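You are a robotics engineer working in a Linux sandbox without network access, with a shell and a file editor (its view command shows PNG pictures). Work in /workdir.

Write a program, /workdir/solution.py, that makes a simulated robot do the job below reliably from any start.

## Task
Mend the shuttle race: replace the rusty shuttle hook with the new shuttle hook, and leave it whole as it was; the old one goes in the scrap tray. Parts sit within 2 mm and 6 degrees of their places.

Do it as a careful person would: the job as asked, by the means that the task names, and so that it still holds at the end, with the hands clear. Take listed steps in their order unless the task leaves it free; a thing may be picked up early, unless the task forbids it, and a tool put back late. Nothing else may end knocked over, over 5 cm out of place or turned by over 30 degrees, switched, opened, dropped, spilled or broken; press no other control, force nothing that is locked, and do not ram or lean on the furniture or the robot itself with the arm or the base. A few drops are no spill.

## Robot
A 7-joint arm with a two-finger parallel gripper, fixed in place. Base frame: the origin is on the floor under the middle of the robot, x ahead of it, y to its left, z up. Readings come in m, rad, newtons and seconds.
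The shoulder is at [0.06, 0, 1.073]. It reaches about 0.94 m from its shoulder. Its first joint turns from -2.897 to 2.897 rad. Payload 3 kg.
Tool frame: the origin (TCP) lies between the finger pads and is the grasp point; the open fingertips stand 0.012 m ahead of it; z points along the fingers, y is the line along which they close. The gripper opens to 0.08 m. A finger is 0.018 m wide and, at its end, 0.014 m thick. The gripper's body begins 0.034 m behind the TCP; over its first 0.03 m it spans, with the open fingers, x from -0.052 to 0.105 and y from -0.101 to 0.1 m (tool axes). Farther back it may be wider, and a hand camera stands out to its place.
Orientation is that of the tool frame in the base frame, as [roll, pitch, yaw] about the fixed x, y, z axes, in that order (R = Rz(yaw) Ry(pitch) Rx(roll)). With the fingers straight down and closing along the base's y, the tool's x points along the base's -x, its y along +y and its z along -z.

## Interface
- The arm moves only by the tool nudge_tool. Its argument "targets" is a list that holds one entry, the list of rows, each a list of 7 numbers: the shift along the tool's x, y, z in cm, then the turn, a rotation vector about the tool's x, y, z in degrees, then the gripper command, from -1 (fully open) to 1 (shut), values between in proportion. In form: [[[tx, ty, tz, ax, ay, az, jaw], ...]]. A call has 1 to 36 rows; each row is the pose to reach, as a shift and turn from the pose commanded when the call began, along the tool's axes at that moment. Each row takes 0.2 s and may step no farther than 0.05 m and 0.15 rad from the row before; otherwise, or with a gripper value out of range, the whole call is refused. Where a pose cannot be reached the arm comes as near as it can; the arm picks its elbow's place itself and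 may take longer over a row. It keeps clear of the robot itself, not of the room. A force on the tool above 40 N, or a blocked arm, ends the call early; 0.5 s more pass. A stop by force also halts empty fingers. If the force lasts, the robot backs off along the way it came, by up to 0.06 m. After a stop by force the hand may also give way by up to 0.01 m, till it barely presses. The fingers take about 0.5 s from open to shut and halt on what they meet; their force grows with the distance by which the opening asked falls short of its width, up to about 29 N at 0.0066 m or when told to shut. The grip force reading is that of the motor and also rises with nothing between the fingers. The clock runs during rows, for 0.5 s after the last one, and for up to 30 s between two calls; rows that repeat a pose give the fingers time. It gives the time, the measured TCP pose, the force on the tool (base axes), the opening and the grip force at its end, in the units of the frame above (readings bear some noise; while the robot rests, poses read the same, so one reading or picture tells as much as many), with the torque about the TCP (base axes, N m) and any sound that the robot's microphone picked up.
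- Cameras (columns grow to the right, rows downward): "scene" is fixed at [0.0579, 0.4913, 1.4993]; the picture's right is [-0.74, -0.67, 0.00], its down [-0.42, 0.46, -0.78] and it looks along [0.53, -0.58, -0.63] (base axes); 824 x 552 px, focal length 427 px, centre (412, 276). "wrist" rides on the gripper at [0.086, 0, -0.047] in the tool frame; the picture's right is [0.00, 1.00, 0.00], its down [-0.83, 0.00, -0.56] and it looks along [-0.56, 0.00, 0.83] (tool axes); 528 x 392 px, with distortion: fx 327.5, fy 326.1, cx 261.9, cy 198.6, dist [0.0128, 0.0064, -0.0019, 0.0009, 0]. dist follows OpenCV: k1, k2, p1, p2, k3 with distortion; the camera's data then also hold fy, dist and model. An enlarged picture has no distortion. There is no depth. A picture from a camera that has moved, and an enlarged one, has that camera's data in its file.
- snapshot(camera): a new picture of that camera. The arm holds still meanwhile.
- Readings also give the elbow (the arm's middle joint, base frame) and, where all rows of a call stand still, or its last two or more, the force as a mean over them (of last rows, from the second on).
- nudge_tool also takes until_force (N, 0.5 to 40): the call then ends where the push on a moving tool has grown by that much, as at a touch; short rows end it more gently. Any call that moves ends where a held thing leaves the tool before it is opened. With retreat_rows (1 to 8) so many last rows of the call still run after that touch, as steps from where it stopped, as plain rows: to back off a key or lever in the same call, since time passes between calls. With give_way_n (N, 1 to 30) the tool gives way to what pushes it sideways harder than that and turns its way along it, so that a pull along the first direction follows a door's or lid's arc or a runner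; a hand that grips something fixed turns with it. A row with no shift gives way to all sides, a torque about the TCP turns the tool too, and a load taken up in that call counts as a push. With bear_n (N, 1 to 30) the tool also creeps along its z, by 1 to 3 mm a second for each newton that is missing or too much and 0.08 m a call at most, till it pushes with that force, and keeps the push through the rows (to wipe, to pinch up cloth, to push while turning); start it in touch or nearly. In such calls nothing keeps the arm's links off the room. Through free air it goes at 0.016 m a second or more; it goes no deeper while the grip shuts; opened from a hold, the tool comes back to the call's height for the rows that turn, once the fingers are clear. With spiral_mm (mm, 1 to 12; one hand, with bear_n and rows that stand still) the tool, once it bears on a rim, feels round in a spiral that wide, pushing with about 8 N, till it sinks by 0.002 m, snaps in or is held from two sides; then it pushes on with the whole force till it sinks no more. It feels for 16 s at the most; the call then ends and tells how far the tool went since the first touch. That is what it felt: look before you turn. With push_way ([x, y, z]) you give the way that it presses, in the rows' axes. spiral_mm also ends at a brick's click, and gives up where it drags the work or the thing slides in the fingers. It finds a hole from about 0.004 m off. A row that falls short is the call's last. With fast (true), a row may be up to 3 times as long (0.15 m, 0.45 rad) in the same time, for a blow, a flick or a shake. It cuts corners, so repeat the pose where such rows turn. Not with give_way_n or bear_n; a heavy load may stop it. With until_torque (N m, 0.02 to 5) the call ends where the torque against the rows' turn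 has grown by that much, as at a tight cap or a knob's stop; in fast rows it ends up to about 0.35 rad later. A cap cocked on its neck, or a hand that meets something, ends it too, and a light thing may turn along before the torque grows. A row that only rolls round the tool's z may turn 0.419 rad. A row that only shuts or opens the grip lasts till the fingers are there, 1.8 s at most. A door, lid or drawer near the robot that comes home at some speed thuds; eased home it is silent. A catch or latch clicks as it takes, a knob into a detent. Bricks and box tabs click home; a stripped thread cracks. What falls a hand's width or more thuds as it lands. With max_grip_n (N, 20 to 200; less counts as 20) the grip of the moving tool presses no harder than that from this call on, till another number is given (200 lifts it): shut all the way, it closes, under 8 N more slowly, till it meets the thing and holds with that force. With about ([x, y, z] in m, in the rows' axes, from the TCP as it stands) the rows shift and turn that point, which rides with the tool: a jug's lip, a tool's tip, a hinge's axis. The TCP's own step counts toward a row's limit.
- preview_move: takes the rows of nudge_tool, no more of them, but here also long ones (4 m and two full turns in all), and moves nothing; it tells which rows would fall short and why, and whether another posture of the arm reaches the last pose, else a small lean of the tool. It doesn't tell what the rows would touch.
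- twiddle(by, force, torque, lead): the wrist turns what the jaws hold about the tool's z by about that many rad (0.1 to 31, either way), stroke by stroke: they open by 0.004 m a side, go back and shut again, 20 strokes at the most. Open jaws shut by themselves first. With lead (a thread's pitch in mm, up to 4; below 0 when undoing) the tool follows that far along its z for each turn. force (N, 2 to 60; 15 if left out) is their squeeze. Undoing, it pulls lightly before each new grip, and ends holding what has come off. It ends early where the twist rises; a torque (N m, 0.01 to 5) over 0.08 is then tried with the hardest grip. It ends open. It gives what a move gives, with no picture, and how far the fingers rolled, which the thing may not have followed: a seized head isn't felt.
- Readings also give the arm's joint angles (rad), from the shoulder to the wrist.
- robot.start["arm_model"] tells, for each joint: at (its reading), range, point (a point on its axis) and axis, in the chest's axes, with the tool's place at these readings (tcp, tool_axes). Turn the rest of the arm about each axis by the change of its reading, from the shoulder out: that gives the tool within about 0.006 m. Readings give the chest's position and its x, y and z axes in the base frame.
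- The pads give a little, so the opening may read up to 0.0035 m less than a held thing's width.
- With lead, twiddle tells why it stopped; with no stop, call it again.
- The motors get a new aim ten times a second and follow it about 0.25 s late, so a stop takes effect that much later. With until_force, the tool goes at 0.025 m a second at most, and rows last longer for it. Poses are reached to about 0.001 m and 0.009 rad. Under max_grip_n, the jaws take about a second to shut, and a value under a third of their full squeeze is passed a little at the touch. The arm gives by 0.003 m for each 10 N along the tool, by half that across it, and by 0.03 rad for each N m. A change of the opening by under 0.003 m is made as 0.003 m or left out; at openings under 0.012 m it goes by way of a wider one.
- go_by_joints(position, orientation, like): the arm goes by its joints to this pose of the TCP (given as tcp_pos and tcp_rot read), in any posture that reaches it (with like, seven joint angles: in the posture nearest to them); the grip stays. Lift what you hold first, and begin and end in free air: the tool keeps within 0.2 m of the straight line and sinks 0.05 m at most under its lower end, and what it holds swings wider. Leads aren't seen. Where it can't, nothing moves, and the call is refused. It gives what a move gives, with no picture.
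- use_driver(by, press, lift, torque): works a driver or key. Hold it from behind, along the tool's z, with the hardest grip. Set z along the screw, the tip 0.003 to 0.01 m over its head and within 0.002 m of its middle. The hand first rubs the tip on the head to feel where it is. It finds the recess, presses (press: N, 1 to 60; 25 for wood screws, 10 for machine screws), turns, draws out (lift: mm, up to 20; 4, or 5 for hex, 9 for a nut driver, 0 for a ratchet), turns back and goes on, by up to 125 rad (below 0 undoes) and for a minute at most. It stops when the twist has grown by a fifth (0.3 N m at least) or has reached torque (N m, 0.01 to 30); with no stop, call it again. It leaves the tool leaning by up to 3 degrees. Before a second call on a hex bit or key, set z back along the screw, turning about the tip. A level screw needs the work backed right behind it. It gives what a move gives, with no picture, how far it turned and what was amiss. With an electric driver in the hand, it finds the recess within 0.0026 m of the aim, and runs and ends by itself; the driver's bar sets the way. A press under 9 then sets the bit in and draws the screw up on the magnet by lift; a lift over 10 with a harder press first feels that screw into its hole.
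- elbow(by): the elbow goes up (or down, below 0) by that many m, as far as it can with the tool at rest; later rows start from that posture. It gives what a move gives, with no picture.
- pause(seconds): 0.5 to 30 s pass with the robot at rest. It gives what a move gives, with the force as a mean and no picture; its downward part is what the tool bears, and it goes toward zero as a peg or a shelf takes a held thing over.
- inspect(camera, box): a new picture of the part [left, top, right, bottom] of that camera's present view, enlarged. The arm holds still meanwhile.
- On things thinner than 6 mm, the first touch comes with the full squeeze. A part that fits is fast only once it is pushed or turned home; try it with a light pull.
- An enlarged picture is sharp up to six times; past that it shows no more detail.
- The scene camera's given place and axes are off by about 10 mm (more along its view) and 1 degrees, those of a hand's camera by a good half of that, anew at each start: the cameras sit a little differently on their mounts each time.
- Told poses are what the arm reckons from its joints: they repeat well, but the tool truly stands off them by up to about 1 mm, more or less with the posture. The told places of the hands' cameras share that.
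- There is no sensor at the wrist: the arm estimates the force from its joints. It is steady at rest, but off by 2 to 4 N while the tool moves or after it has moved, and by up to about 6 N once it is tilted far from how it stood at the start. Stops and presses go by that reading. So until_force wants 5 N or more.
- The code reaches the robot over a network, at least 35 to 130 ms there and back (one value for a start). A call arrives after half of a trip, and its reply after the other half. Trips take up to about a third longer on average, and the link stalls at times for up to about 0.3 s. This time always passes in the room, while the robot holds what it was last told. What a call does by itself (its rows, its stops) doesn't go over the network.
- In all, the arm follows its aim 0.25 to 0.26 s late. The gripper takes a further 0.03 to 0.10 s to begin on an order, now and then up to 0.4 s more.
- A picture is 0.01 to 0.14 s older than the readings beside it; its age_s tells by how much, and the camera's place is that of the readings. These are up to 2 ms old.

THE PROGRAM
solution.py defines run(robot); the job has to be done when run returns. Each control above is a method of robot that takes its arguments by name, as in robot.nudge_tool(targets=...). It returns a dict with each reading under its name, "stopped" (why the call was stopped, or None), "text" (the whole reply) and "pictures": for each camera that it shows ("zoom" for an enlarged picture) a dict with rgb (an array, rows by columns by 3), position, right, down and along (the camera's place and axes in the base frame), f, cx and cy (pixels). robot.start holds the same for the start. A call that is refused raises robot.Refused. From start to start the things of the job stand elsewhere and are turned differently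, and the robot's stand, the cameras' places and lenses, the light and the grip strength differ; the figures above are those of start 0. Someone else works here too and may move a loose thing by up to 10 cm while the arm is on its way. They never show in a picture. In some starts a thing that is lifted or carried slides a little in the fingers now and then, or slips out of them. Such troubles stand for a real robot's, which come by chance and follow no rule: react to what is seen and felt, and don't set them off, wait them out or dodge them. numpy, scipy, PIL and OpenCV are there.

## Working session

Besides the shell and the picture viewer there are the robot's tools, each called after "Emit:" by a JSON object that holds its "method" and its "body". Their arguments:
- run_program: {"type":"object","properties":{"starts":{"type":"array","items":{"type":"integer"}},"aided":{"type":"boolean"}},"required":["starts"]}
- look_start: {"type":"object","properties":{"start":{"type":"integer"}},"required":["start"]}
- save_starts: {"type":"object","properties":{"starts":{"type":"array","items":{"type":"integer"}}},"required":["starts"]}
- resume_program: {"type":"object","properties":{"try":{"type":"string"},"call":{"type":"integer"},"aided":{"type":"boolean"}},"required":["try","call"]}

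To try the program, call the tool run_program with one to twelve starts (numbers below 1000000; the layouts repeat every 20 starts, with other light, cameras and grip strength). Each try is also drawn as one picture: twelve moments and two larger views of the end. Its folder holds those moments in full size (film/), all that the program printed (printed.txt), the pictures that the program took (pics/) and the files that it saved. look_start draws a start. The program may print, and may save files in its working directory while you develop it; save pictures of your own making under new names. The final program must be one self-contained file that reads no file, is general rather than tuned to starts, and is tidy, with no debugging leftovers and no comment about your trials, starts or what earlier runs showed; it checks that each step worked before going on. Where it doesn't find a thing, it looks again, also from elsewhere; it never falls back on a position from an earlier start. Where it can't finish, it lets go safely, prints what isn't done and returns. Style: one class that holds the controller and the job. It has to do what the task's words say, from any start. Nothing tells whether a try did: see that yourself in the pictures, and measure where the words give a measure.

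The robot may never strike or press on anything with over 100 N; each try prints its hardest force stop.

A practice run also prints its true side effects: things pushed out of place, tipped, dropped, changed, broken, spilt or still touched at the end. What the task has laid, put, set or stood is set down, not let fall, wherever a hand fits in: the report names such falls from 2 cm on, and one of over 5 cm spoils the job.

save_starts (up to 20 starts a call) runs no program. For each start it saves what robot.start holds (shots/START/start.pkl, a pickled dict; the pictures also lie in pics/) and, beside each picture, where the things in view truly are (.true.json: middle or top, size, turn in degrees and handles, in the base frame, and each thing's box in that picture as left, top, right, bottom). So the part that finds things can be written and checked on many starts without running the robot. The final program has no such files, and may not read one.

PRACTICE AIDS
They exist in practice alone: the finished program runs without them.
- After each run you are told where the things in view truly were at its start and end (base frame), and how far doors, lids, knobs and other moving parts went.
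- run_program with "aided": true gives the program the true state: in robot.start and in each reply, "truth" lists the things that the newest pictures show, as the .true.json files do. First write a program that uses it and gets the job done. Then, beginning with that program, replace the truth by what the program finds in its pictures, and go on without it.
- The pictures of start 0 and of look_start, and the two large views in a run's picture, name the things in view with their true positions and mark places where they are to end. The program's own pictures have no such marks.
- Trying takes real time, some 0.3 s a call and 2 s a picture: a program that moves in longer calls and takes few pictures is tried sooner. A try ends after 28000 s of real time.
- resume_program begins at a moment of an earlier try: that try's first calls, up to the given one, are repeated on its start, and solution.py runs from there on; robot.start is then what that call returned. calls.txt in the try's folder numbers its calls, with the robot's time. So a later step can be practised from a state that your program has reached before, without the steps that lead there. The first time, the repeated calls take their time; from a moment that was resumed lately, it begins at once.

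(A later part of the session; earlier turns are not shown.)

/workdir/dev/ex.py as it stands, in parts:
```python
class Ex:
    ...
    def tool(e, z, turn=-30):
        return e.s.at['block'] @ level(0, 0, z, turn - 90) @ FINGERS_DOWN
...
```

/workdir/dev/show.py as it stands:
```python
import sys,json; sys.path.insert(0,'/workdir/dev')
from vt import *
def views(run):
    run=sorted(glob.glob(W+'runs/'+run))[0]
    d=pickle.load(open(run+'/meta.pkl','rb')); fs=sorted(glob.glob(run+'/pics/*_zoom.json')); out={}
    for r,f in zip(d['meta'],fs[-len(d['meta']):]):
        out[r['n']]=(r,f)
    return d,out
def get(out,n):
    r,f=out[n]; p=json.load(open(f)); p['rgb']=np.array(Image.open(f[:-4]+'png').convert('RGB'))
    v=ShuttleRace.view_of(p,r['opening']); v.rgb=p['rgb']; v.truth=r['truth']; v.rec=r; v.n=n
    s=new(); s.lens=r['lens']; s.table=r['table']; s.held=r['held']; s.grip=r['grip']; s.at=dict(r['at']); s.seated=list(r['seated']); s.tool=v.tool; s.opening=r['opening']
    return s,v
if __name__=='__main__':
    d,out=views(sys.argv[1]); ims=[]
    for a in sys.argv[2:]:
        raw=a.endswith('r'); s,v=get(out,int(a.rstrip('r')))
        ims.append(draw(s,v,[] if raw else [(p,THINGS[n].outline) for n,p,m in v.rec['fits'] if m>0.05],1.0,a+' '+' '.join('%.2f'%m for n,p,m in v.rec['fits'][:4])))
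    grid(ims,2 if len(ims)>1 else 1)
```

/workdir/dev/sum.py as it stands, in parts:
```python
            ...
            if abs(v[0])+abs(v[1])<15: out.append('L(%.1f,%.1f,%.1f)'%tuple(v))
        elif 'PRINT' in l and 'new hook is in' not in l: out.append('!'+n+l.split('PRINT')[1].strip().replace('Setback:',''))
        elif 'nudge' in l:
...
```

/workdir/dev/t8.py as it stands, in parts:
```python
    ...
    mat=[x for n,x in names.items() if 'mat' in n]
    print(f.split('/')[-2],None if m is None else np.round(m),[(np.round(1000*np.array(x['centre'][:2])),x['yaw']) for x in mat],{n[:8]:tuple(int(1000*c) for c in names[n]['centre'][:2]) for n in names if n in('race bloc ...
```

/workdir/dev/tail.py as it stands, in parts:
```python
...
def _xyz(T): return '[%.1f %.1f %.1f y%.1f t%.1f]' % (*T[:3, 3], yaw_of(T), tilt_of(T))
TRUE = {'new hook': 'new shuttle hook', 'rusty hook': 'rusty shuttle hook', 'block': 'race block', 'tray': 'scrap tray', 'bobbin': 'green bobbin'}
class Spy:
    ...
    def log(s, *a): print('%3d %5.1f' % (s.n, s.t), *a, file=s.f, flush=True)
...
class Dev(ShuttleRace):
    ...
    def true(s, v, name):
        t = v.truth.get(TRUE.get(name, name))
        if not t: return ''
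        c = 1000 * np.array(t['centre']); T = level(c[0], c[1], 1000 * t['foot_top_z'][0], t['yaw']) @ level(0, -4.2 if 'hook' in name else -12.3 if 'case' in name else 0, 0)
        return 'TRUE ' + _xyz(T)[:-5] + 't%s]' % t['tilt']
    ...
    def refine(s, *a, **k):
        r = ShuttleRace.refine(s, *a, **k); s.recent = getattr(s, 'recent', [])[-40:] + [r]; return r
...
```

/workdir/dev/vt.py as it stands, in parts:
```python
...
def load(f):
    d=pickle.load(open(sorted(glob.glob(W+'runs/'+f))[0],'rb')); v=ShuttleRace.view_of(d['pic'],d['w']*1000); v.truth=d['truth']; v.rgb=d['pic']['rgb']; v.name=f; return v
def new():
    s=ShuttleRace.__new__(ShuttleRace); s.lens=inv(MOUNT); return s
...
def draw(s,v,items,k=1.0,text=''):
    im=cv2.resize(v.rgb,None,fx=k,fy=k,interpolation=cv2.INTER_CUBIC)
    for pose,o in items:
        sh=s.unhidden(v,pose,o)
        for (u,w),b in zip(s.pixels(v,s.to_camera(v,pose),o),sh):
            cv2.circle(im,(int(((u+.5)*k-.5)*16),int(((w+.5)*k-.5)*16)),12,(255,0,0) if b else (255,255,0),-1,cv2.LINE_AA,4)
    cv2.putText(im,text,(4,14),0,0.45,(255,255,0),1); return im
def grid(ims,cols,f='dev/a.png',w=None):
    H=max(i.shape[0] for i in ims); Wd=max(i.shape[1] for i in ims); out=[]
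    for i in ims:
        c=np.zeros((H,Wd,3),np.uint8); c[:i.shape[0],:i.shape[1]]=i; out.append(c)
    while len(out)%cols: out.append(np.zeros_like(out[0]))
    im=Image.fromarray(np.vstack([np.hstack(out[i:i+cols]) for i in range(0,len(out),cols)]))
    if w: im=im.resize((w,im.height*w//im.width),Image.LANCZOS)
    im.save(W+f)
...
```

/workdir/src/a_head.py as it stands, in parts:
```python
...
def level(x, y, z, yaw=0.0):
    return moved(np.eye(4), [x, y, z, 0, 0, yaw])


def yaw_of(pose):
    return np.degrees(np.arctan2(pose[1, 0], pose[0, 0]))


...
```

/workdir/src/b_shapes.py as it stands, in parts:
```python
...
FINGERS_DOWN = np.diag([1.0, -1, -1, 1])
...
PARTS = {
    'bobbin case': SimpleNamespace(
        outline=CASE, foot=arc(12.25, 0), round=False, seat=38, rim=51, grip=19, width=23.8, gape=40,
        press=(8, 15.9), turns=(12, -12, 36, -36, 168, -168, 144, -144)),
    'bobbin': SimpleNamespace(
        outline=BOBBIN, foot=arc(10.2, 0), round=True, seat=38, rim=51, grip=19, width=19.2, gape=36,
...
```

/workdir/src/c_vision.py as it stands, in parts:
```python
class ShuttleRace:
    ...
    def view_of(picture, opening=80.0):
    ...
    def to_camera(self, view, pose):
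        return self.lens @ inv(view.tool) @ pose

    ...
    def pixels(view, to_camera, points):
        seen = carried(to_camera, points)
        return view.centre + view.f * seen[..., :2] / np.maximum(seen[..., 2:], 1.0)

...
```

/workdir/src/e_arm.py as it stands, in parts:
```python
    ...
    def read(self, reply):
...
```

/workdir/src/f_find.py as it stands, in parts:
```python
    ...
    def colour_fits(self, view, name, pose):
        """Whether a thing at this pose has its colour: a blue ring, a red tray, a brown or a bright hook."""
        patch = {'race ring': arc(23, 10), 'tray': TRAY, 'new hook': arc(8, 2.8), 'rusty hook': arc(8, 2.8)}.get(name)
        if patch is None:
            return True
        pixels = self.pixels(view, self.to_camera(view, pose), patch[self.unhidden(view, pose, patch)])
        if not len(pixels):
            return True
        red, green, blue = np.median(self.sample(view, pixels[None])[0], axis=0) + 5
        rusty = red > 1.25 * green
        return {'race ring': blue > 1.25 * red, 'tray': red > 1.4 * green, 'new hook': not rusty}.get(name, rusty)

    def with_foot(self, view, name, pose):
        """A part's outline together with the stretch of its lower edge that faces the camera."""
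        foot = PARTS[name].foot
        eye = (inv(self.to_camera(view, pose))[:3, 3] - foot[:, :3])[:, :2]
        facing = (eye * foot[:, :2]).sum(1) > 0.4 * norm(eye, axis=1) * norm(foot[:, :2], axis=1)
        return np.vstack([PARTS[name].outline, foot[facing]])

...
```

```bash
cd /workdir; cat > dev/t9.py <<'E'
from show import *
def true_pose(v,name):
    t=v.truth[{'new hook': 'new shuttle hook', 'rusty hook': 'rusty shuttle hook', 'block': 'race block', 'tray': 'scrap tray', 'bobbin': 'green bobbin'}.get(name,name)]
    c=1000*np.array(t['centre']); return level(c[0],c[1],1000*t['foot_top_z'][0],t['yaw'])@level(0,-4.2 if 'hook' in name else -12.3 if 'case' in name else 0,0)
if __name__=='__main__':
    d,out=views(sys.argv[1]); ims=[]
    for a in sys.argv[2:]:
        s,v=get(out,int(a.rstrip('rt'))); name,pose,m=v.rec['fits'][0 if s.held else -1]
        if a.endswith('t'): pose=true_pose(v,name)
        o=s.with_foot(v,name,pose); im=draw(s,v,[] if a.endswith('r') else [(pose,o)],2.0)
        c=(s.pixels(v,s.to_camera(v,pose),np.array([[0,0,8.0]]))[0]*2).astype(int)
        x0=np.clip(c[0]-330,0,im.shape[1]-660); y0=np.clip(c[1]-250,0,im.shape[0]-560)
        im=im[y0:y0+560,x0:x0+660].copy(); cv2.putText(im,a+' %.2f'%m,(4,14),0,0.5,(255,255,0),1); ims.append(im)
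    grid(ims,2)
E
cd dev; python3 t9.py 030_start4 171r 171 194r 194
```

```text
(no output)
```

View /workdir/dev/a.png

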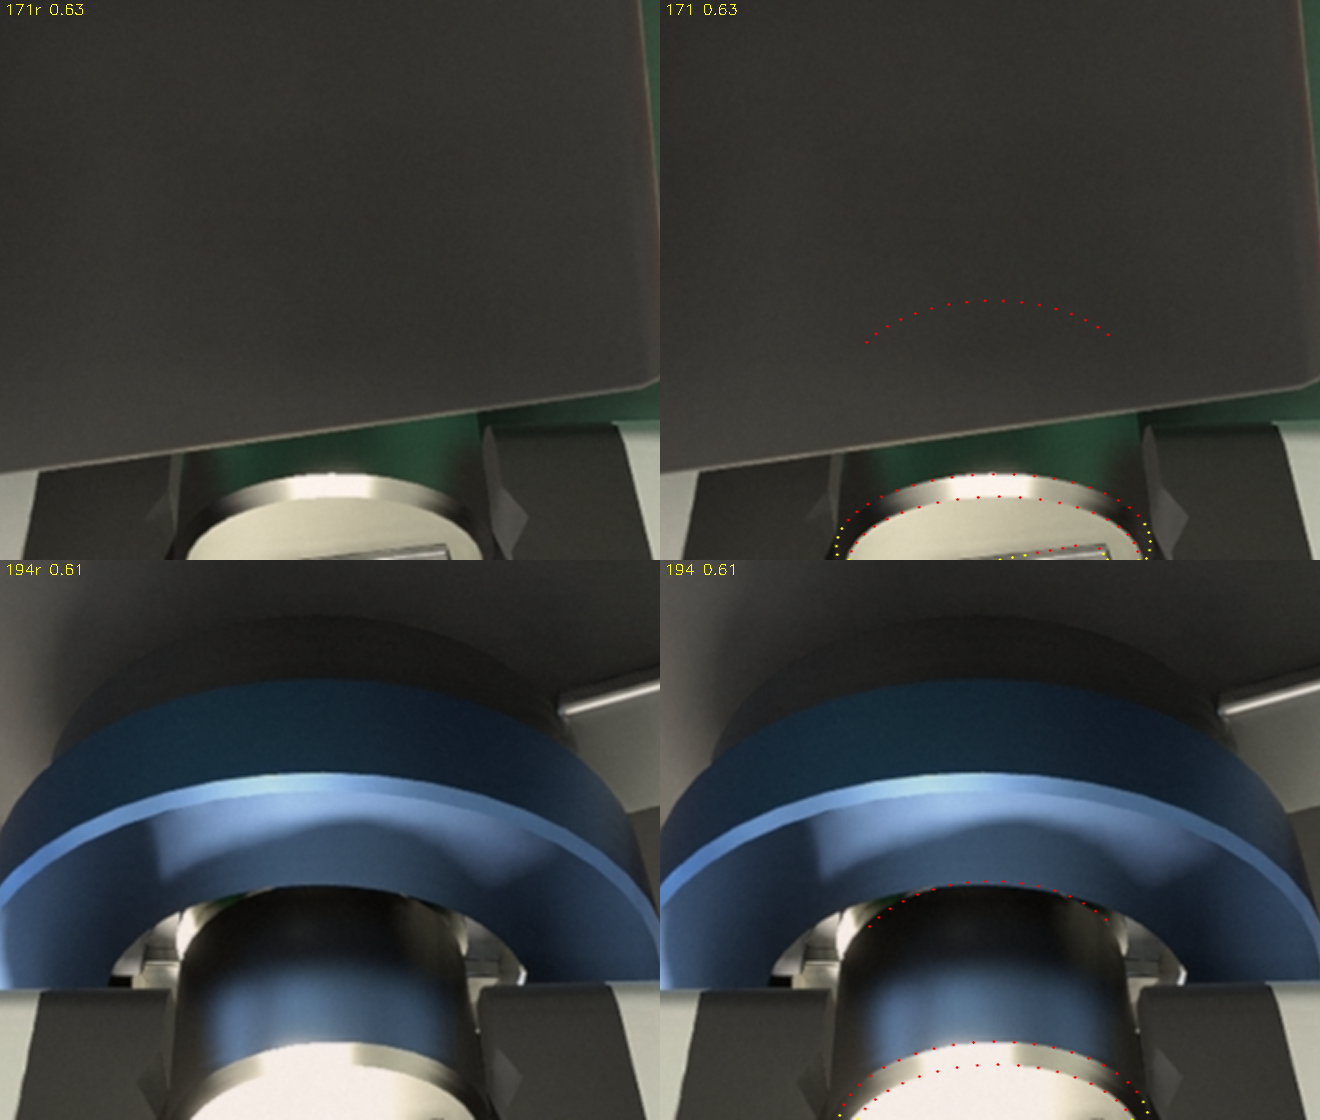

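```bash
cd /workdir/dev; python3 show.py 030_start4 171 194 179 200; python3 -c "
from PIL import Image
print(Image.open('a.png').size)"
```

```text
(1056, 786)
```

View /workdir/dev/a.png

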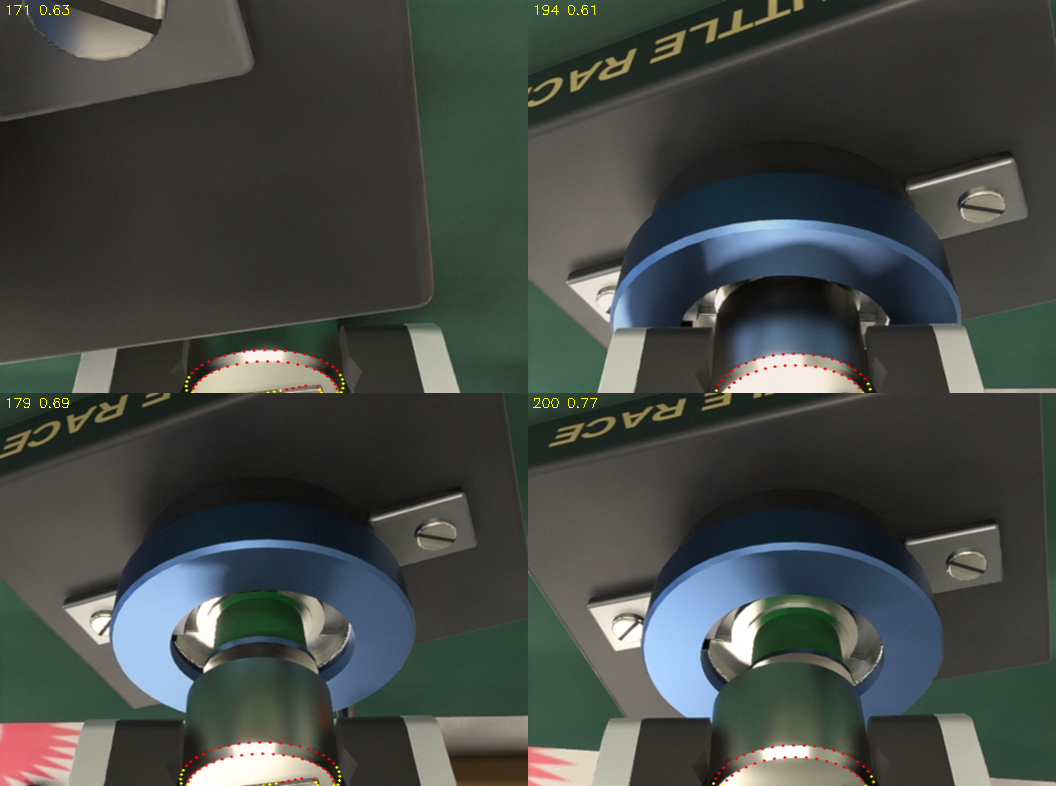

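```bash
cd /workdir; grep -l spiral dev/*.py runs/*/solution.py | head; cat dev/res.py dev/ex.py dev/e1.py; ls runs/030_start4/*.pkl runs/030_start1/*.pkl; awk '/BRING bobbin case race/{f=1} f' runs/030_start1/log.txt | cut -c1-200 | head -32
```

```text
def resumed(robot, state):
    spy = Spy(robot); s = Dev.__new__(Dev); s.meta = []; s.log = spy.log
    ShuttleRace.__init__(s, spy)
    for k, v in pickle.load(open('/workdir/runs/' + state, 'rb')).items(): setattr(s, k, v)
    spy.start = dict(robot.start); spy.start['pictures'] = {'wrist': dict(f=327.5, cx=261.9, cy=198.6)}
    s.jaw = 1 - s.opening / 40
    def say(*a, **k):
        if 'file' in k: return _print(*a, **k)
        spy.log('PRINT', *a); _print(*a)
    globals()['print'] = say
    return s
class Ex:
    def __init__(e, s, name='race ring'):
        e.s = s; e.name = name; e.z0 = s.table
    def rep(e, tag):
        s = e.s; r = s.robot.last
        s.log('R', tag, 'z %.1f' % (s.tool[2, 3] - e.z0), 'F', s.force, 'T', r['ft_torque'], 'w %.1f' % s.opening, r.get('heard', ''), (r['stopped'] or '')[:50])
    def step(e, dz, tag, n=2, **k):
        e.s.nudge([level(0, 0, -dz)] * n, **k); e.rep(tag)
    def seen(e):
        s = e.s; v = s.look(s.at['block'] @ level(0, 0, 38), 42); s.measure_block(v)
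        p, m = s.spot(v, e.name, s.at[e.name], 10); 
        q, m2 = s.refine(v, PARTS[e.name].outline, p, [2, 2, 2, 2, 2, 0.01 if PARTS[e.name].round else 3])
        s.log('SEEN', _xyz(inv(s.at['block']) @ p), _xyz(inv(s.at['block']) @ q), s.true(v, e.name)); return p
    def tool(e, z, turn=-30):
        return e.s.at['block'] @ level(0, 0, z, turn - 90) @ FINGERS_DOWN
    def above(e, turn=-30):
        s = e.s; s.move(s.over(s.tool), 10); s.move(e.tool(92, turn)); return e.seen()
    def press(e, turn=-30, forces=(8, 12, 16, 20, 24, 28), top=44, gap=38):
        s = e.s; s.fingers(gap); s.move(e.tool(top + 12 + 5, turn), 10); s.lower(6, 1.5); e.rep('touch')
        for f in forces:
            e.step(0, 'bear %d' % f, 5, bear_n=f)
            if 'snap' in s.robot.last.get('heard', ''): break
    def grip(e, z=47.5, turn=-30, **k):
        s = e.s; s.fingers(74); s.move(e.tool(z + 16, turn), 15); s.move(e.tool(z, turn), 4, feel=True); s.jaw = 1.0; s.nudge([np.eye(4)] * 2, **k); e.rep('grip')
def run(robot):
    s = resumed(robot, '018_start11/state55.pkl'); e = Ex(s); s.jaw = 1.0
    heard = lambda: s.robot.last.get('heard', '')
    up = lambda *zs, **k: s.nudge([level(0, 0, -z) for z in zs], **k)
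    def pull_free():
        up(1.2, 2.4, 3.6); e.rep('lift')
        if s.force[2] > -4: return
        for r in (1.5, 2.5, 4):
            s.nudge([level(*polar(r, a, 0)) for a in range(0, 361, 30)] + [np.eye(4)]); e.rep('circle %.1f' % r)
            if 'pop' in heard(): return
            if s.force[2] > -8: up(1)
        s.log('STUCK'); up(-3.6)
    def press(turn):
        s.fingers(38); s.move(e.tool(61, turn), 10); s.lower(5, 1.5); e.rep('touch')
        e.step(0, 'bear+give', 8, bear_n=30, give_way_n=3)
        up(5, 10, 16)
    pull_free()
    for k, turn in enumerate((-30, 10, 30, -10, -50, 50)):
        s.log('=====', k)
        s.move(level(0, 0, 48.5 - (s.tool[2, 3] - s.table)) @ s.tool, 1.5, feel=True); s.fingers(74); s.move(level(0, 0, 14) @ s.tool, 10)
        e.above(turn); press(turn); e.above(turn); e.grip(turn=turn, max_grip_n=20); s.nudge([np.eye(4)], max_grip_n=200); pull_free()
runs/030_start1/meta.pkl
runs/030_start1/state130.pkl
runs/030_start1/state159.pkl
runs/030_start1/state181.pkl
runs/030_start1/state260.pkl
runs/030_start1/state37.pkl
runs/030_start1/state56.pkl
runs/030_start1/state74.pkl
runs/030_start1/state97.pkl
runs/030_start4/meta.pkl
runs/030_start4/state114.pkl
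runs/030_start4/state140.pkl
runs/030_start4/state164.pkl
runs/030_start4/state37.pkl
runs/030_start4/state441.pkl
runs/030_start4/state56.pkl
runs/030_start4/state76.pkl
runs/030_start4/state95.pkl
181 205.7 BRING bobbin case race
182 207.5    nudge 4 [ 81.48 -58.13  16.73   0.03  -0.14  -6.14   0.1 ]  -> [189.7 758.6 863.2] F [0.6, 1.6, -1.3] w 35.7  
183 207.5   look [190.5 757.4 862.7 y-42.4 t0.2]
183 207.5  spot 183 bobbin case 20 [191.0 756.5 777.1 y59.2 t0.0] m 0.78  TRUE [190.5 757.7 777.0 y59.0 t0]
183 207.5 PICK bobbin case [191.0 756.5 796.1 y-42.8 t0.0] turn -12 room 15.0 reach 36.3
184 209.4    nudge 2 [0. 0. 0. 0. 0. 0. 0.]  -> [190.7 758.2 862.8] F [0.9, 2.2, -1.1] w 39.8  
185 210.8    nudge 4 [ 1.42  0.85 50.7   0.21  0.14  0.24  0.  ]  -> [191.  756.3 811.3] F [1.0, 0.5, -1.2] w 39.8  
186 212.2    nudge 4 [-0.16 -0.22 15.2   0.21  0.14  0.24  0.  ] feel -> [190.2 756.6 796.1] F [2.3, 0.7, 0.5] w 39.8  
187 213.9    nudge 2 [0. 0. 0. 0. 0. 0. 1.]  -> [190.7 756.9 796.8] F [2.0, 0.6, 1.0] w 23.8  
188 213.9   look [190.7 755.8 796.7 y-43.0 t0.3]
188 213.9  hold 188 WIDE 0.70 bobbin case grip [-2.55 -0.03 19.83] change [-2.23 -0.03  0.21] [ 0.31 -0.67 -0.61] m 0.74 [188.9 757.6 776.9 y59.9 t0.7] TRUE [190.7 756.9 778.0 y60.0 t0]
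189 215.8    nudge 6 [ 0.02 -0.04 -8.5   0.    0.    0.    1.  ]  -> [190.9 756.6 805.2] F [2.1, 0.9, -0.9] w 23.6  
190 218.4    nudge 10 [  0.11  -0.3  -54.18   0.     0.     0.     1.  ]  -> [190.8 756.6 859.5] F [2.0, -0.3, -1.3] w 23.6  
191 220.2    nudge 5 [-85.96  49.78  -0.19  -0.34   0.78   0.51   1.  ]  -> [ 93.3 778.6 859.3] F [2.7, 0.9, -3.3] w 23.6  
192 220.2   look [93.4 777.8 859.0 y-43.6 t0.7]
192 220.2  hold 192  bobbin case grip [-2.55  0.01 19.83] change [-0.    0.05 -0.  ] [ 0.   -0.    0.37] m 0.66 [91.7 779.3 839.1 y58.9 t0.1] TRUE [92.5 778.7 840.0 y59.0 t1]
192 220.2  spot 192 block 20 [92.7 780.6 777.3 y59.4 t0.0] m 0.80 rel [0.2 -0.1 -0.1 y0.1 t0.0] TRUE [93.0 781.0 777.0 y59.0 t0]
193 221.5    nudge 2 [-0.35 -1.6   7.82  0.    0.07 -0.52  1.  ] feel -> [ 94.6 780.1 851.1] F [2.1, 1.0, -2.5] w 23.6  
194 221.5   look [94.5 779.2 851.3 y-43.1 t0.7]
194 221.5  hold 194  bobbin case grip [-2.54 -0.   19.83] change [ 0.01 -0.02 -0.  ] [ 0.    0.01 -0.36] m 0.69 [92.8 780.7 831.4 y59.7 t0.1] TRUE [94.5 780.7 832.0 y59.0 t1]
195 223.8    nudge 12 [-0.2  -0.   17.16  0.    0.    0.    1.  ] feel -> [ 94.8 780.6 845.6] F [2.1, 1.1, -0.8] w 23.6 stopped in row 8: the force on the tool changed by as much as was asked; the com
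195 223.8  lower bobbin case False rel [1.6 0.4 10.5 y0.2 t0.2]
196 225.6    nudge 6 [ 0.08  0.01 -8.5   0.    0.    0.    1.  ]  -> [ 94.9 780.1 853.7] F [0.8, 1.0, -1.8] w 23.6  
197 226.5    nudge 1 [ 0.29  1.21 -5.7  -0.02  0.19  0.23  1.  ]  -> [ 94.4 778.9 860.1] F [1.5, 1.0, 0.1] w 23.6  
198 226.5   look [94.2 778.1 860.3 y-43.1 t1.1]
198 226.5  hold 198  bobbin case grip [-2.56  0.01 19.82] change [-0.02  0.01 -0.  ] [ 0.   -0.02  0.2 ] m 0.69 [92.6 779.7 840.5 y59.5 t0.4] TRUE [93.5 779.7 841.0 y59.0 t1]
198 226.5  spot 198 block 20 [92.7 780.5 777.5 y59.4 t0.0] m 0.81 rel [-0.1 -0.0 0.2 y-0.0 t0.0] TRUE [93.0 781.0 777.0 y59.0 t0]
199 227.8    nudge 2 [-0.7  -0.61  8.97 -0.22 -0.34  0.12  1.  ] feel -> [ 94.3 780.3 850.5] F [0.9, 1.7, -2.4] w 23.6  
200 227.8   look [94.1 779.4 850.4 y-43.1 t1.0]
200 227.8  hold 200  bobbin case grip [-2.51  0.01 19.82] change [ 0.05 -0.   -0.  ] [ 0.   -0.01 -0.25] m 0.68 [92.4 780.7 830.6 y59.8 t0.5] TRUE [93.5 780.7 831.0 y59.0 t1]
201 230.0    nudge 11 [-0.24 -0.14 16.04  0.    0.    0.    1.  ] feel -> [ 94.4 780.5 845.6] F [3.3, 2.0, -1.0] w 23.6 stopped in row 7: the force on the tool changed by as much as was asked; the com
201 230.0  lower bobbin case False rel [1.2 0.6 10.2 y0.3 t0.4]
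```

```bash
cd /workdir/dev; cat > t10.py <<'E'
from show import *
import re
for f in sorted(glob.glob(W+'shots/*/start.pkl'),key=lambda f:int(f.split('/')[-2]))[:12]:
    st=pickle.load(open(f,'rb')); s=new(); s.read(st); v=s.view_of(st['pictures']['wrist'])
    d=inv(s.tool)@v.tool; print(f.split('/')[-2],d[:3,3],Rotation.from_matrix(d[:3,:3]).as_rotvec(degrees=True), st['tcp_pos'], st['pictures']['wrist']['position'])
for run in sorted(glob.glob(W+'runs/030*')+glob.glob(W+'runs/029*')):
    last=None; ds=[]
    for l in open(run+'/log.txt'):
        if ' nudge ' in l: last=np.array([float(x) for x in re.search(r'-> \[(.*?)\]',l).group(1).split()])
        elif ' look ' in l and last is not None:
            x,y,z,yaw=[float(a) for a in re.search(r'\[(\S+) (\S+) (\S+) y(\S+)',l).groups()]
            T=level(x,y,z,yaw)@FINGERS_DOWN; d=(np.array([x,y,z])-last); ds.append([*d,*d@T[:3,:3],yaw]); last=None
    ds=np.array(ds); print(run[-12:],len(ds),'base',ds[:,:3].mean(0),ds[:,:3].std(0),'tool',ds[:,3:6].mean(0),ds[:,3:6].std(0))
E
python3 t10.py; head -c 900 ../runs/030_start4/pics/005_zoom.json
```

```text
0 [ 0.5  -0.02  0.12] [ 0.01 -0.   -0.04] [0.3861, 0.1399, 1.1088] [0.3  0.14 1.16]
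1 [ 0.14 -0.73 -0.31] [ 0.06 -0.07  0.04] [0.2394, 0.4605, 1.0951] [0.15 0.46 1.14]
2 [0.81 0.71 0.13] [ 0.06  0.   -0.05] [0.3789, 0.3566, 1.128] [0.29 0.36 1.18]
3 [-0.02 -0.21 -0.18] [ 0.12 -0.02 -0.22] [-0.0265, 0.4677, 1.0695] [-0.11  0.47  1.12]
4 [-0.17 -0.31  0.23] [ 0.    0.16 -0.08] [0.2514, 0.4811, 1.0889] [0.17 0.48 1.14]
5 [ 0.51 -0.31  0.03] [ 0.   -0.11  0.07] [0.3702, 0.3137, 1.0325] [0.28 0.31 1.08]
6 [-0.17  0.49 -0.23] [ 0.05 -0.09  0.02] [0.0473, 0.3974, 1.0252] [-0.04  0.4   1.07]
7 [ 0.6  -0.74 -0.01] [ 0.03 -0.05  0.01] [-0.1002, 0.4284, 1.0317] [-0.19  0.43  1.08]
8 [ 0.25 -0.52  0.19] [0.16 0.06 0.03] [0.3882, 0.1327, 1.0856] [0.3  0.13 1.13]
9 [ 0.63 -0.42 -0.24] [0.07 0.04 0.03] [0.1705, 0.5045, 1.0429] [0.08 0.5  1.09]
10 [ 0.19 -0.4  -0.12] [ 0.01 -0.01  0.05] [0.1667, 0.5112, 1.0292] [0.08 0.51 1.08]
11 [ 0.39  0.76 -0.04] [-0.02  0.11  0.01] [0.2373, 0.3498, 1.0412] [0.15 0.35 1.09]
/029_start11 66 base [-0.29  0.3   0.17] [0.21 0.19 0.2 ] tool [-0.28 -0.13 -0.17] [0.22 0.33 0.2 ]
s/030_start1 75 base [-0.08 -0.93  0.  ] [0.27 0.18 0.31] tool [ 0.62  0.67 -0.  ] [0.25 0.27 0.31]
s/030_start3 66 base [-0.03 -0.98  0.02] [0.25 0.28 0.21] tool [ 0.77  0.61 -0.02] [0.23 0.3  0.21]
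s/030_start4 130 base [ 0.61 -0.52  0.24] [0.31 0.21 0.3 ] tool [ 0.55  0.54 -0.24] [0.25 0.36 0.3 ]
s/030_start5 51 base [-0.43 -0.32 -0.14] [0.29 0.21 0.26] tool [-0.37  0.22  0.14] [0.37 0.31 0.26]
s/030_start6 5 base [ 0.26  0.34 -0.  ] [0.16 0.24 0.49] tool [-0.32 -0.28  0.  ] [0.24 0.17 0.49]
s/030_start7 65 base [-0.19 -0.87  0.04] [0.32 0.2  0.31] tool [ 0.17  0.79 -0.04] [0.41 0.32 0.31]
{"position": [0.1466, 0.583, 1.139], "right": [-0.9899, 0.142, 0.0052], "down": [0.1202, 0.8181, 0.5623], "along": [0.0756, 0.5572, -0.8269], "f": 638.3, "cx": 263.1, "cy": 14.8, "age_s": 0.071}
```

```bash
cd /workdir/dev; cat > t11.py <<'E'
from t9 import *
which=sys.argv[1]
for run in ['029*','030_start1','030_start3','030_start4','030_start5','030_start7']:
    d,out=views(run); ns=sorted(out)
    # told-vs-true offset from the block
    offs=[]
    for n in ns:
        r=out[n][0]
        for name,p,m in r['fits']:
            if name=='block' and n>25 and 'race block' in r['truth']: offs.append(p[:3,3]-true_pose(SimpleNamespace(truth=r['truth']),'block')[:3,3])
    off=np.median(offs,0); print(run,'offset',off)
    picks=[int(l.split()[0]) for l in open(sorted(glob.glob(W+'runs/'+run))[0]+'/log.txt') if 'PICK '+which in l and (which!='bobbin' or 'case' not in l)]
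    for p in picks:
        seq=[n for n in ns if n>p]; first=seq[0]; rest=[]
        for n in seq[1:]:
            if out[n][0]['held']==which: rest.append(n)
            else: break
        s,v=get(out,first); part=PARTS[which]; turn=0.01 if part.round else 4
        g=inv(v.tool)@s.at[which]; g[1,3]=0
        pose,m=s.refine(v,part.outline,v.tool@g,[1,.4,.03,.03,.1,turn],axes=v.tool); g1=inv(v.tool)@pose
        tg=[inv(get(out,n)[1].tool)@level(*off)@true_pose(get(out,n)[1],which) for n in [first]+rest[:8] if any(which[-4:] in k for k in out[n][0]['truth'])]
        tm=np.mean([t[:3,3] for t in tg],0)
        line_='  %3d pre x%.2f z%.2f y%.1f | pick x%.2f y%.1f m%.2f | TRUE(%d) x%.2f y%.2f z%.2f y%.1f |'%(first,g[0,3],g[2,3],yaw_of(g),g1[0,3],yaw_of(g1),m,len(tg),*tm,np.mean([yaw_of(t) for t in tg]))
        for n in rest[:3]:
            s,v=get(out,n); e=v.tool@g1
            pose,m=s.refine(v,s.with_foot(v,which,e),e,[1,.4,.03,.03,2,turn],axes=v.tool); g2=inv(v.tool)@pose
            line_+=' x%.2f y%.2f t%.1f y%.1f m%.2f |'%(g2[0,3],g2[1,3],np.degrees(g2[0,2]),yaw_of(g2),m)
        print(line_)
E
python3 t11.py "bobbin case"
```

```text
029* offset [-0.61 -0.06  0.53]
   29 pre x-80.02 z42.35 y-102.1 | pick x-80.40 y-102.2 m0.22 | TRUE(1) x0.38 y0.88 z18.96 y-101.7 |
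  205 pre x80.74 z82.11 y-101.7 | pick x80.74 y-101.7 m0.00 | TRUE(9) x-0.10 y0.40 z19.15 y-102.5 | x80.74 y0.00 t0.0 y-101.7 m0.00 | x80.74 y0.00 t0.0 y-101.7 m0.00 | x80.74 y0.00 t0.0 y-101.7 m0.00 |
030_start1 offset [-0.34 -0.48  0.47]
   26 pre x-0.17 z18.74 y-101.8 | pick x-0.23 y-101.3 m0.71 | TRUE(2) x-1.28 y-0.07 z21.05 y-101.7 | x0.94 y-0.12 t0.2 y-103.0 m0.42 |
  188 pre x-0.31 z19.62 y-102.2 | pick x-1.92 y-102.5 m0.70 | TRUE(9) x-1.40 y0.01 z18.81 y-102.4 | x-2.20 y0.08 t0.7 y-102.7 m0.69 | x-2.19 y0.06 t0.7 y-102.9 m0.69 | x-2.24 y0.07 t0.8 y-102.7 m0.71 |
030_start3 offset [-1.05 -1.86 -2.13]
   26 pre x-0.77 z19.30 y-102.1 | pick x-0.47 y-102.1 m0.72 | TRUE(2) x-1.11 y0.63 z19.90 y-102.0 | x-0.49 y0.02 t-0.6 y-102.4 m0.64 |
  184 pre x-0.77 z18.70 y-101.9 | pick x-3.04 y-104.7 m0.59 | TRUE(9) x-1.47 y0.86 z17.84 y-103.6 | x-3.32 y0.14 t0.6 y-104.3 m0.71 | x-3.27 y0.15 t0.5 y-104.4 m0.68 | x-3.30 y0.13 t0.5 y-104.4 m0.70 |
030_start4 offset [ 0.32 -0.75  0.23]
   26 pre x-0.17 z19.06 y-101.7 | pick x-0.52 y-102.2 m0.70 | TRUE(2) x-0.12 y0.23 z18.99 y-101.7 | x-1.17 y0.07 t0.7 y-102.2 m0.74 |
  171 pre x-1.33 z19.53 y-102.3 | pick x-2.62 y-102.4 m0.63 | TRUE(5) x-1.47 y0.31 z19.51 y-102.0 | x-3.03 y0.11 t0.5 y-102.4 m0.66 | x-3.03 y0.10 t0.5 y-102.4 m0.62 | x-3.18 y0.08 t0.9 y-102.4 m0.63 |
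  194 pre x-1.00 z18.97 y-102.0 | pick x-2.84 y-102.1 m0.59 | TRUE(9) x-1.61 y0.08 z17.61 y-102.2 | x-3.90 y0.64 t1.5 y-102.0 m0.61 | x-3.35 y0.58 t0.6 y-102.1 m0.67 | x-3.38 y0.60 t0.7 y-102.0 m0.66 |
  284 pre x-0.53 z19.19 y-101.7 | pick x-0.47 y-100.5 m0.26 | TRUE(9) x-1.59 y0.35 z18.51 y-103.6 | x-0.26 y-0.32 t-0.7 y-100.2 m0.21 | x-0.54 y-0.08 t-0.1 y-99.2 m0.25 | x-0.35 y-0.49 t-0.4 y-101.0 m0.36 |
  375 pre x-0.31 z19.74 y-102.0 | pick x-1.94 y-101.5 m0.53 | TRUE(9) x-0.12 y0.19 z19.45 y-102.5 | x-2.09 y-0.02 t-0.1 y-101.9 m0.70 | x-2.01 y0.03 t-0.2 y-101.9 m0.71 | x-2.00 y0.03 t-0.2 y-101.9 m0.70 |
030_start5 offset [-0.45 -0.39 -0.27]
   28 pre x0.48 z18.54 y-78.3 | pick x-0.29 y-78.2 m0.78 | TRUE(2) x-0.10 y-0.39 z18.28 y-78.2 | x-0.58 y0.12 t0.5 y-77.8 m0.80 |
  179 pre x0.57 z18.70 y-78.1 | pick x-1.32 y-78.1 m0.71 | TRUE(3) x-0.91 y0.12 z18.30 y-77.9 | x-1.48 y0.09 t0.8 y-77.8 m0.78 | x-1.44 y0.09 t0.7 y-77.8 m0.76 |
030_start7 offset [ 1.2  -0.81  0.11]
   26 pre x-0.71 z20.04 y-102.2 | pick x-0.79 y-102.0 m0.72 | TRUE(2) x-0.82 y-0.40 z19.90 y-101.6 | x-0.75 y0.03 t-0.2 y-101.3 m0.72 |
  212 pre x-0.54 z19.00 y-102.0 | pick x-1.27 y-100.8 m0.69 | TRUE(6) x-0.16 y-0.08 z18.18 y-101.7 | x-1.36 y0.02 t0.2 y-100.4 m0.62 | x-1.30 y0.03 t0.1 y-100.7 m0.62 | x-1.35 y0.03 t0.2 y-100.5 m0.60 |
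```

```bash
cd /workdir/dev; sed -i "s/for run in \['029\*',/for run in [/" t11.py; for p in bobbin "race ring" "new hook"; do echo "== $p"; python3 t11.py "$p" | cut -c1-170; done
```

```text
== bobbin
030_start1 offset [-0.34 -0.48  0.47]
   44 pre x-0.61 z18.84 y-108.1 | pick x-0.86 y-108.1 m0.82 | TRUE(2) x-0.75 y-0.14 z18.21 y-107.6 | x-1.05 y0.03 t0.5 y-108.1 m0.87 |
  166 pre x-1.04 z18.96 y-108.4 | pick x-1.36 y-108.4 m0.93 | TRUE(5) x-2.32 y0.27 z18.98 y-107.9 | x-1.31 y-0.07 t0.0 y-108.4 m0.83 | x-1.35 y-0.05 t0.1 y-108.4 m0.77 | 
030_start3 offset [-1.05 -1.86 -2.13]
   44 pre x-0.60 z18.54 y-107.8 | pick x0.02 y-107.8 m0.93 | TRUE(2) x-0.81 y0.40 z18.78 y-108.4 | x0.10 y-0.01 t-0.5 y-107.8 m0.78 |
  144 pre x-0.38 z18.70 y-107.9 | pick x-1.02 y-107.9 m0.89 | TRUE(5) x-0.68 y0.04 z18.53 y-108.6 | x-1.10 y0.01 t-0.3 y-107.9 m0.80 | x-1.04 y0.01 t-0.4 y-107.9 m0.77 | 
  164 pre x-1.25 z18.27 y-108.0 | pick x-1.50 y-108.0 m0.89 | TRUE(4) x-1.69 y0.51 z18.49 y-107.7 | x-1.51 y-0.04 t0.2 y-108.0 m0.80 | x-1.51 y-0.03 t0.2 y-108.0 m0.76 | 
030_start4 offset [ 0.32 -0.75  0.23]
   44 pre x-0.13 z18.39 y-107.6 | pick x-1.11 y-107.6 m0.82 | TRUE(2) x-1.10 y-0.25 z18.61 y-107.6 | x-1.66 y0.00 t1.0 y-107.6 m0.83 |
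  147 pre x-0.07 z18.47 y-108.1 | pick x-0.37 y-108.1 m0.39 | TRUE(5) x-0.95 y0.16 z18.17 y-107.8 | x-0.72 y-0.10 t0.6 y-108.1 m0.42 | x-0.50 y-0.04 t0.1 y-108.1 m0.40 | 
030_start5 offset [-0.45 -0.39 -0.27]
   46 pre x-0.36 z19.23 y-71.8 | pick x-0.09 y-71.8 m0.97 | TRUE(2) x-1.70 y0.39 z19.60 y-71.8 | x-0.10 y-0.07 t-0.1 y-71.8 m0.83 |
  161 pre x0.37 z18.96 y-72.5 | pick x-0.38 y-72.5 m0.89 | TRUE(3) x-0.67 y-0.23 z18.79 y-72.3 | x-0.41 y0.04 t0.5 y-72.5 m0.83 | x-0.42 y0.05 t0.5 y-72.5 m0.87 |
030_start7 offset [ 1.2  -0.81  0.11]
   44 pre x0.12 z19.70 y-107.7 | pick x0.81 y-107.7 m0.79 | TRUE(2) x0.19 y-0.30 z19.89 y-108.6 | x0.82 y0.08 t-0.3 y-107.7 m0.74 |
  173 pre x-0.04 z19.31 y-107.9 | pick x-0.66 y-107.9 m0.94 | TRUE(3) x0.02 y-0.31 z18.79 y-109.0 | x-0.68 y0.02 t0.3 y-107.9 m0.88 | x-0.68 y0.03 t0.2 y-107.9 m0.84 |
  189 pre x0.35 z19.66 y-107.9 | pick x0.31 y-107.9 m0.92 | TRUE(5) x-0.37 y-0.31 z19.68 y-105.2 | x0.41 y-0.09 t-0.7 y-107.9 m0.85 | x0.40 y-0.10 t-0.6 y-107.9 m0.83 | x
== race ring
030_start1 offset [-0.34 -0.48  0.47]
   63 pre x-0.57 z13.19 y-119.9 | pick x-0.85 y-119.9 m0.78 | TRUE(2) x-1.22 y-0.00 z13.11 y-119.5 | x-0.92 y-0.09 t0.0 y-119.9 m0.74 |
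  137 pre x-0.85 z13.50 y-119.7 | pick x-1.47 y-119.7 m0.74 | TRUE(5) x-1.63 y-0.41 z12.97 y-119.0 | x-1.56 y-0.02 t0.6 y-119.7 m0.68 | x-1.51 y-0.01 t0.6 y-119.7 m0.71 |
030_start3 offset [-1.05 -1.86 -2.13]
   63 pre x-1.55 z12.73 y-119.7 | pick x-1.31 y-119.7 m0.69 | TRUE(2) x-1.28 y0.28 z13.35 y-119.8 | x-1.38 y-0.04 t-0.0 y-119.7 m0.72 |
  121 pre x-1.13 z13.61 y-119.8 | pick x-1.55 y-119.8 m0.76 | TRUE(3) x-1.16 y0.06 z13.91 y-119.4 | x-1.52 y0.07 t-0.1 y-119.8 m0.62 | x-1.39 y0.03 t-0.3 y-119.8 m0.67 |
030_start4 offset [ 0.32 -0.75  0.23]
   63 pre x-1.04 z14.55 y-120.3 | pick x-2.13 y-120.3 m0.58 | TRUE(2) x-0.97 y0.15 z14.14 y-120.4 | x-1.62 y0.04 t-0.8 y-120.3 m0.72 |
  121 pre x-0.10 z13.83 y-119.8 | pick x-1.56 y-119.8 m0.56 | TRUE(4) x-0.26 y0.20 z13.82 y-119.6 | x-1.04 y-0.01 t-1.4 y-119.8 m0.70 | x-0.86 y0.03 t-1.6 y-119.8 m0.68 |
030_start5 offset [-0.45 -0.39 -0.27]
   65 pre x0.09 z12.90 y-59.7 | pick x-0.11 y-59.7 m0.65 | TRUE(2) x-0.22 y-0.12 z13.16 y-59.6 | x-0.18 y0.03 t-0.1 y-59.7 m0.76 |
  138 pre x0.85 z13.23 y-60.0 | pick x0.23 y-60.0 m0.58 | TRUE(3) x0.28 y-0.02 z13.18 y-59.9 | x0.45 y0.04 t-0.0 y-60.0 m0.70 | x0.51 y0.04 t-0.1 y-60.0 m0.72 |
030_start7 offset [ 1.2  -0.81  0.11]
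   62 pre x-0.13 z13.57 y-120.1 | pick x-0.56 y-120.1 m0.78 | TRUE(2) x0.32 y-0.41 z13.19 y-120.1 | x-0.64 y-0.03 t-0.1 y-120.1 m0.83 |
  150 pre x0.04 z13.93 y-60.0 | pick x-0.64 y-60.0 m0.72 | TRUE(3) x-0.64 y0.60 z13.71 y-59.9 | x-0.54 y0.11 t-0.2 y-60.0 m0.72 | x-0.50 y0.06 t-0.2 y-60.0 m0.71 |
== new hook
030_start1 offset [-0.34 -0.48  0.47]
  103 pre x-0.62 z18.74 y-89.9 | pick x-0.39 y-88.9 m0.81 | TRUE(9) x-1.93 y-0.16 z19.28 y-89.8 | x-0.39 y-0.08 t-0.0 y-89.0 m0.68 | x-0.36 y-0.08 t-0.0 y-89.2 m0.64 | x-
030_start3 offset [-1.05 -1.86 -2.13]
  101 pre x0.17 z18.82 y-89.8 | pick x-0.22 y-89.1 m0.69 | TRUE(3) x-0.73 y0.15 z19.04 y-89.3 | x-0.35 y-0.04 t0.1 y-88.8 m0.57 | x-0.30 y-0.04 t0.1 y-89.0 m0.55 |
030_start4 offset [ 0.32 -0.75  0.23]
  102 pre x-0.69 z17.84 y-89.9 | pick x-1.53 y-89.3 m0.53 | TRUE(3) x-2.78 y0.16 z18.62 y-98.9 | x-1.47 y-0.09 t-0.2 y-96.9 m0.62 | x-1.24 y0.00 t-0.8 y-91.2 m0.46 |
030_start5 offset [-0.45 -0.39 -0.27]
  102 pre x1.12 z19.20 y-80.2 | pick x1.63 y-79.8 m0.79 | TRUE(9) x0.24 y-0.03 z20.26 y-79.9 | x1.66 y0.02 t-0.2 y-79.7 m0.70 | x1.67 y0.01 t-0.1 y-79.8 m0.63 | x1.19 y0.
030_start7 offset [ 1.2  -0.81  0.11]
  100 pre x-1.38 z19.19 y-80.1 | pick x-0.42 y-77.7 m0.67 | TRUE(9) x-3.02 y0.05 z20.89 y-79.4 | x-0.19 y-0.17 t-0.8 y-77.7 m0.51 | x-0.37 y-0.16 t-0.1 y-77.5 m0.57 | x-0
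```

```bash
cd /workdir/dev; python3 show.py 030_start1 183 188 23 26; python3 - <<'E'
from show import *
d,out=views('030_start1')
for n in (23,26,183,188,194):
    if n in out: print(n,out[n][0]['truth'].get('bobbin case'))
print(out[194][0]['truth'].get('green bobbin')); print(out[194][0]['truth'].get('race block'))
E
```

```text
26 {'name': 'bobbin case', 'centre': [0.081, 0.787, 0.823], 'size': [0.025, 0.049, 0.015], 'yaw': 59.0, 'tilt': 0, 'foot_top_z': [0.815, 0.83]}
183 {'name': 'bobbin case', 'centre': [0.18, 0.764, 0.785], 'size': [0.025, 0.049, 0.015], 'yaw': 59.0, 'tilt': 0, 'foot_top_z': [0.777, 0.792]}
188 {'name': 'bobbin case', 'centre': [0.18, 0.763, 0.785], 'size': [0.025, 0.049, 0.015], 'yaw': 60.0, 'tilt': 0, 'foot_top_z': [0.778, 0.793]}
194 {'name': 'bobbin case', 'centre': [0.084, 0.787, 0.84], 'size': [0.025, 0.049, 0.015], 'yaw': 59.0, 'tilt': 1, 'foot_top_z': [0.832, 0.848]}
{'name': 'green bobbin', 'centre': [0.092, 0.782, 0.821], 'size': [0.021, 0.02, 0.012], 'yaw': 59.0, 'tilt': 0, 'foot_top_z': [0.815, 0.827]}
{'name': 'race block', 'centre': [0.093, 0.781, 0.804], 'size': [0.11, 0.085, 0.055], 'yaw': 59.0, 'tilt': 0, 'foot_top_z': [0.777, 0.832]}Traceback (most recent call last):
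  File "/workdir/dev/show.py", line 17, in <module>
    raw=a.endswith('r'); s,v=get(out,int(a.rstrip('r')))
                             ~~~^^^^^^^^^^^^^^^^^^^^^^^^
  File "/workdir/dev/show.py", line 10, in get
    r,f=out[n]; p=json.load(open(f)); p['rgb']=np.array(Image.open(f[:-4]+'png').convert('RGB'))
        ~~~^^^
KeyError: 23
```

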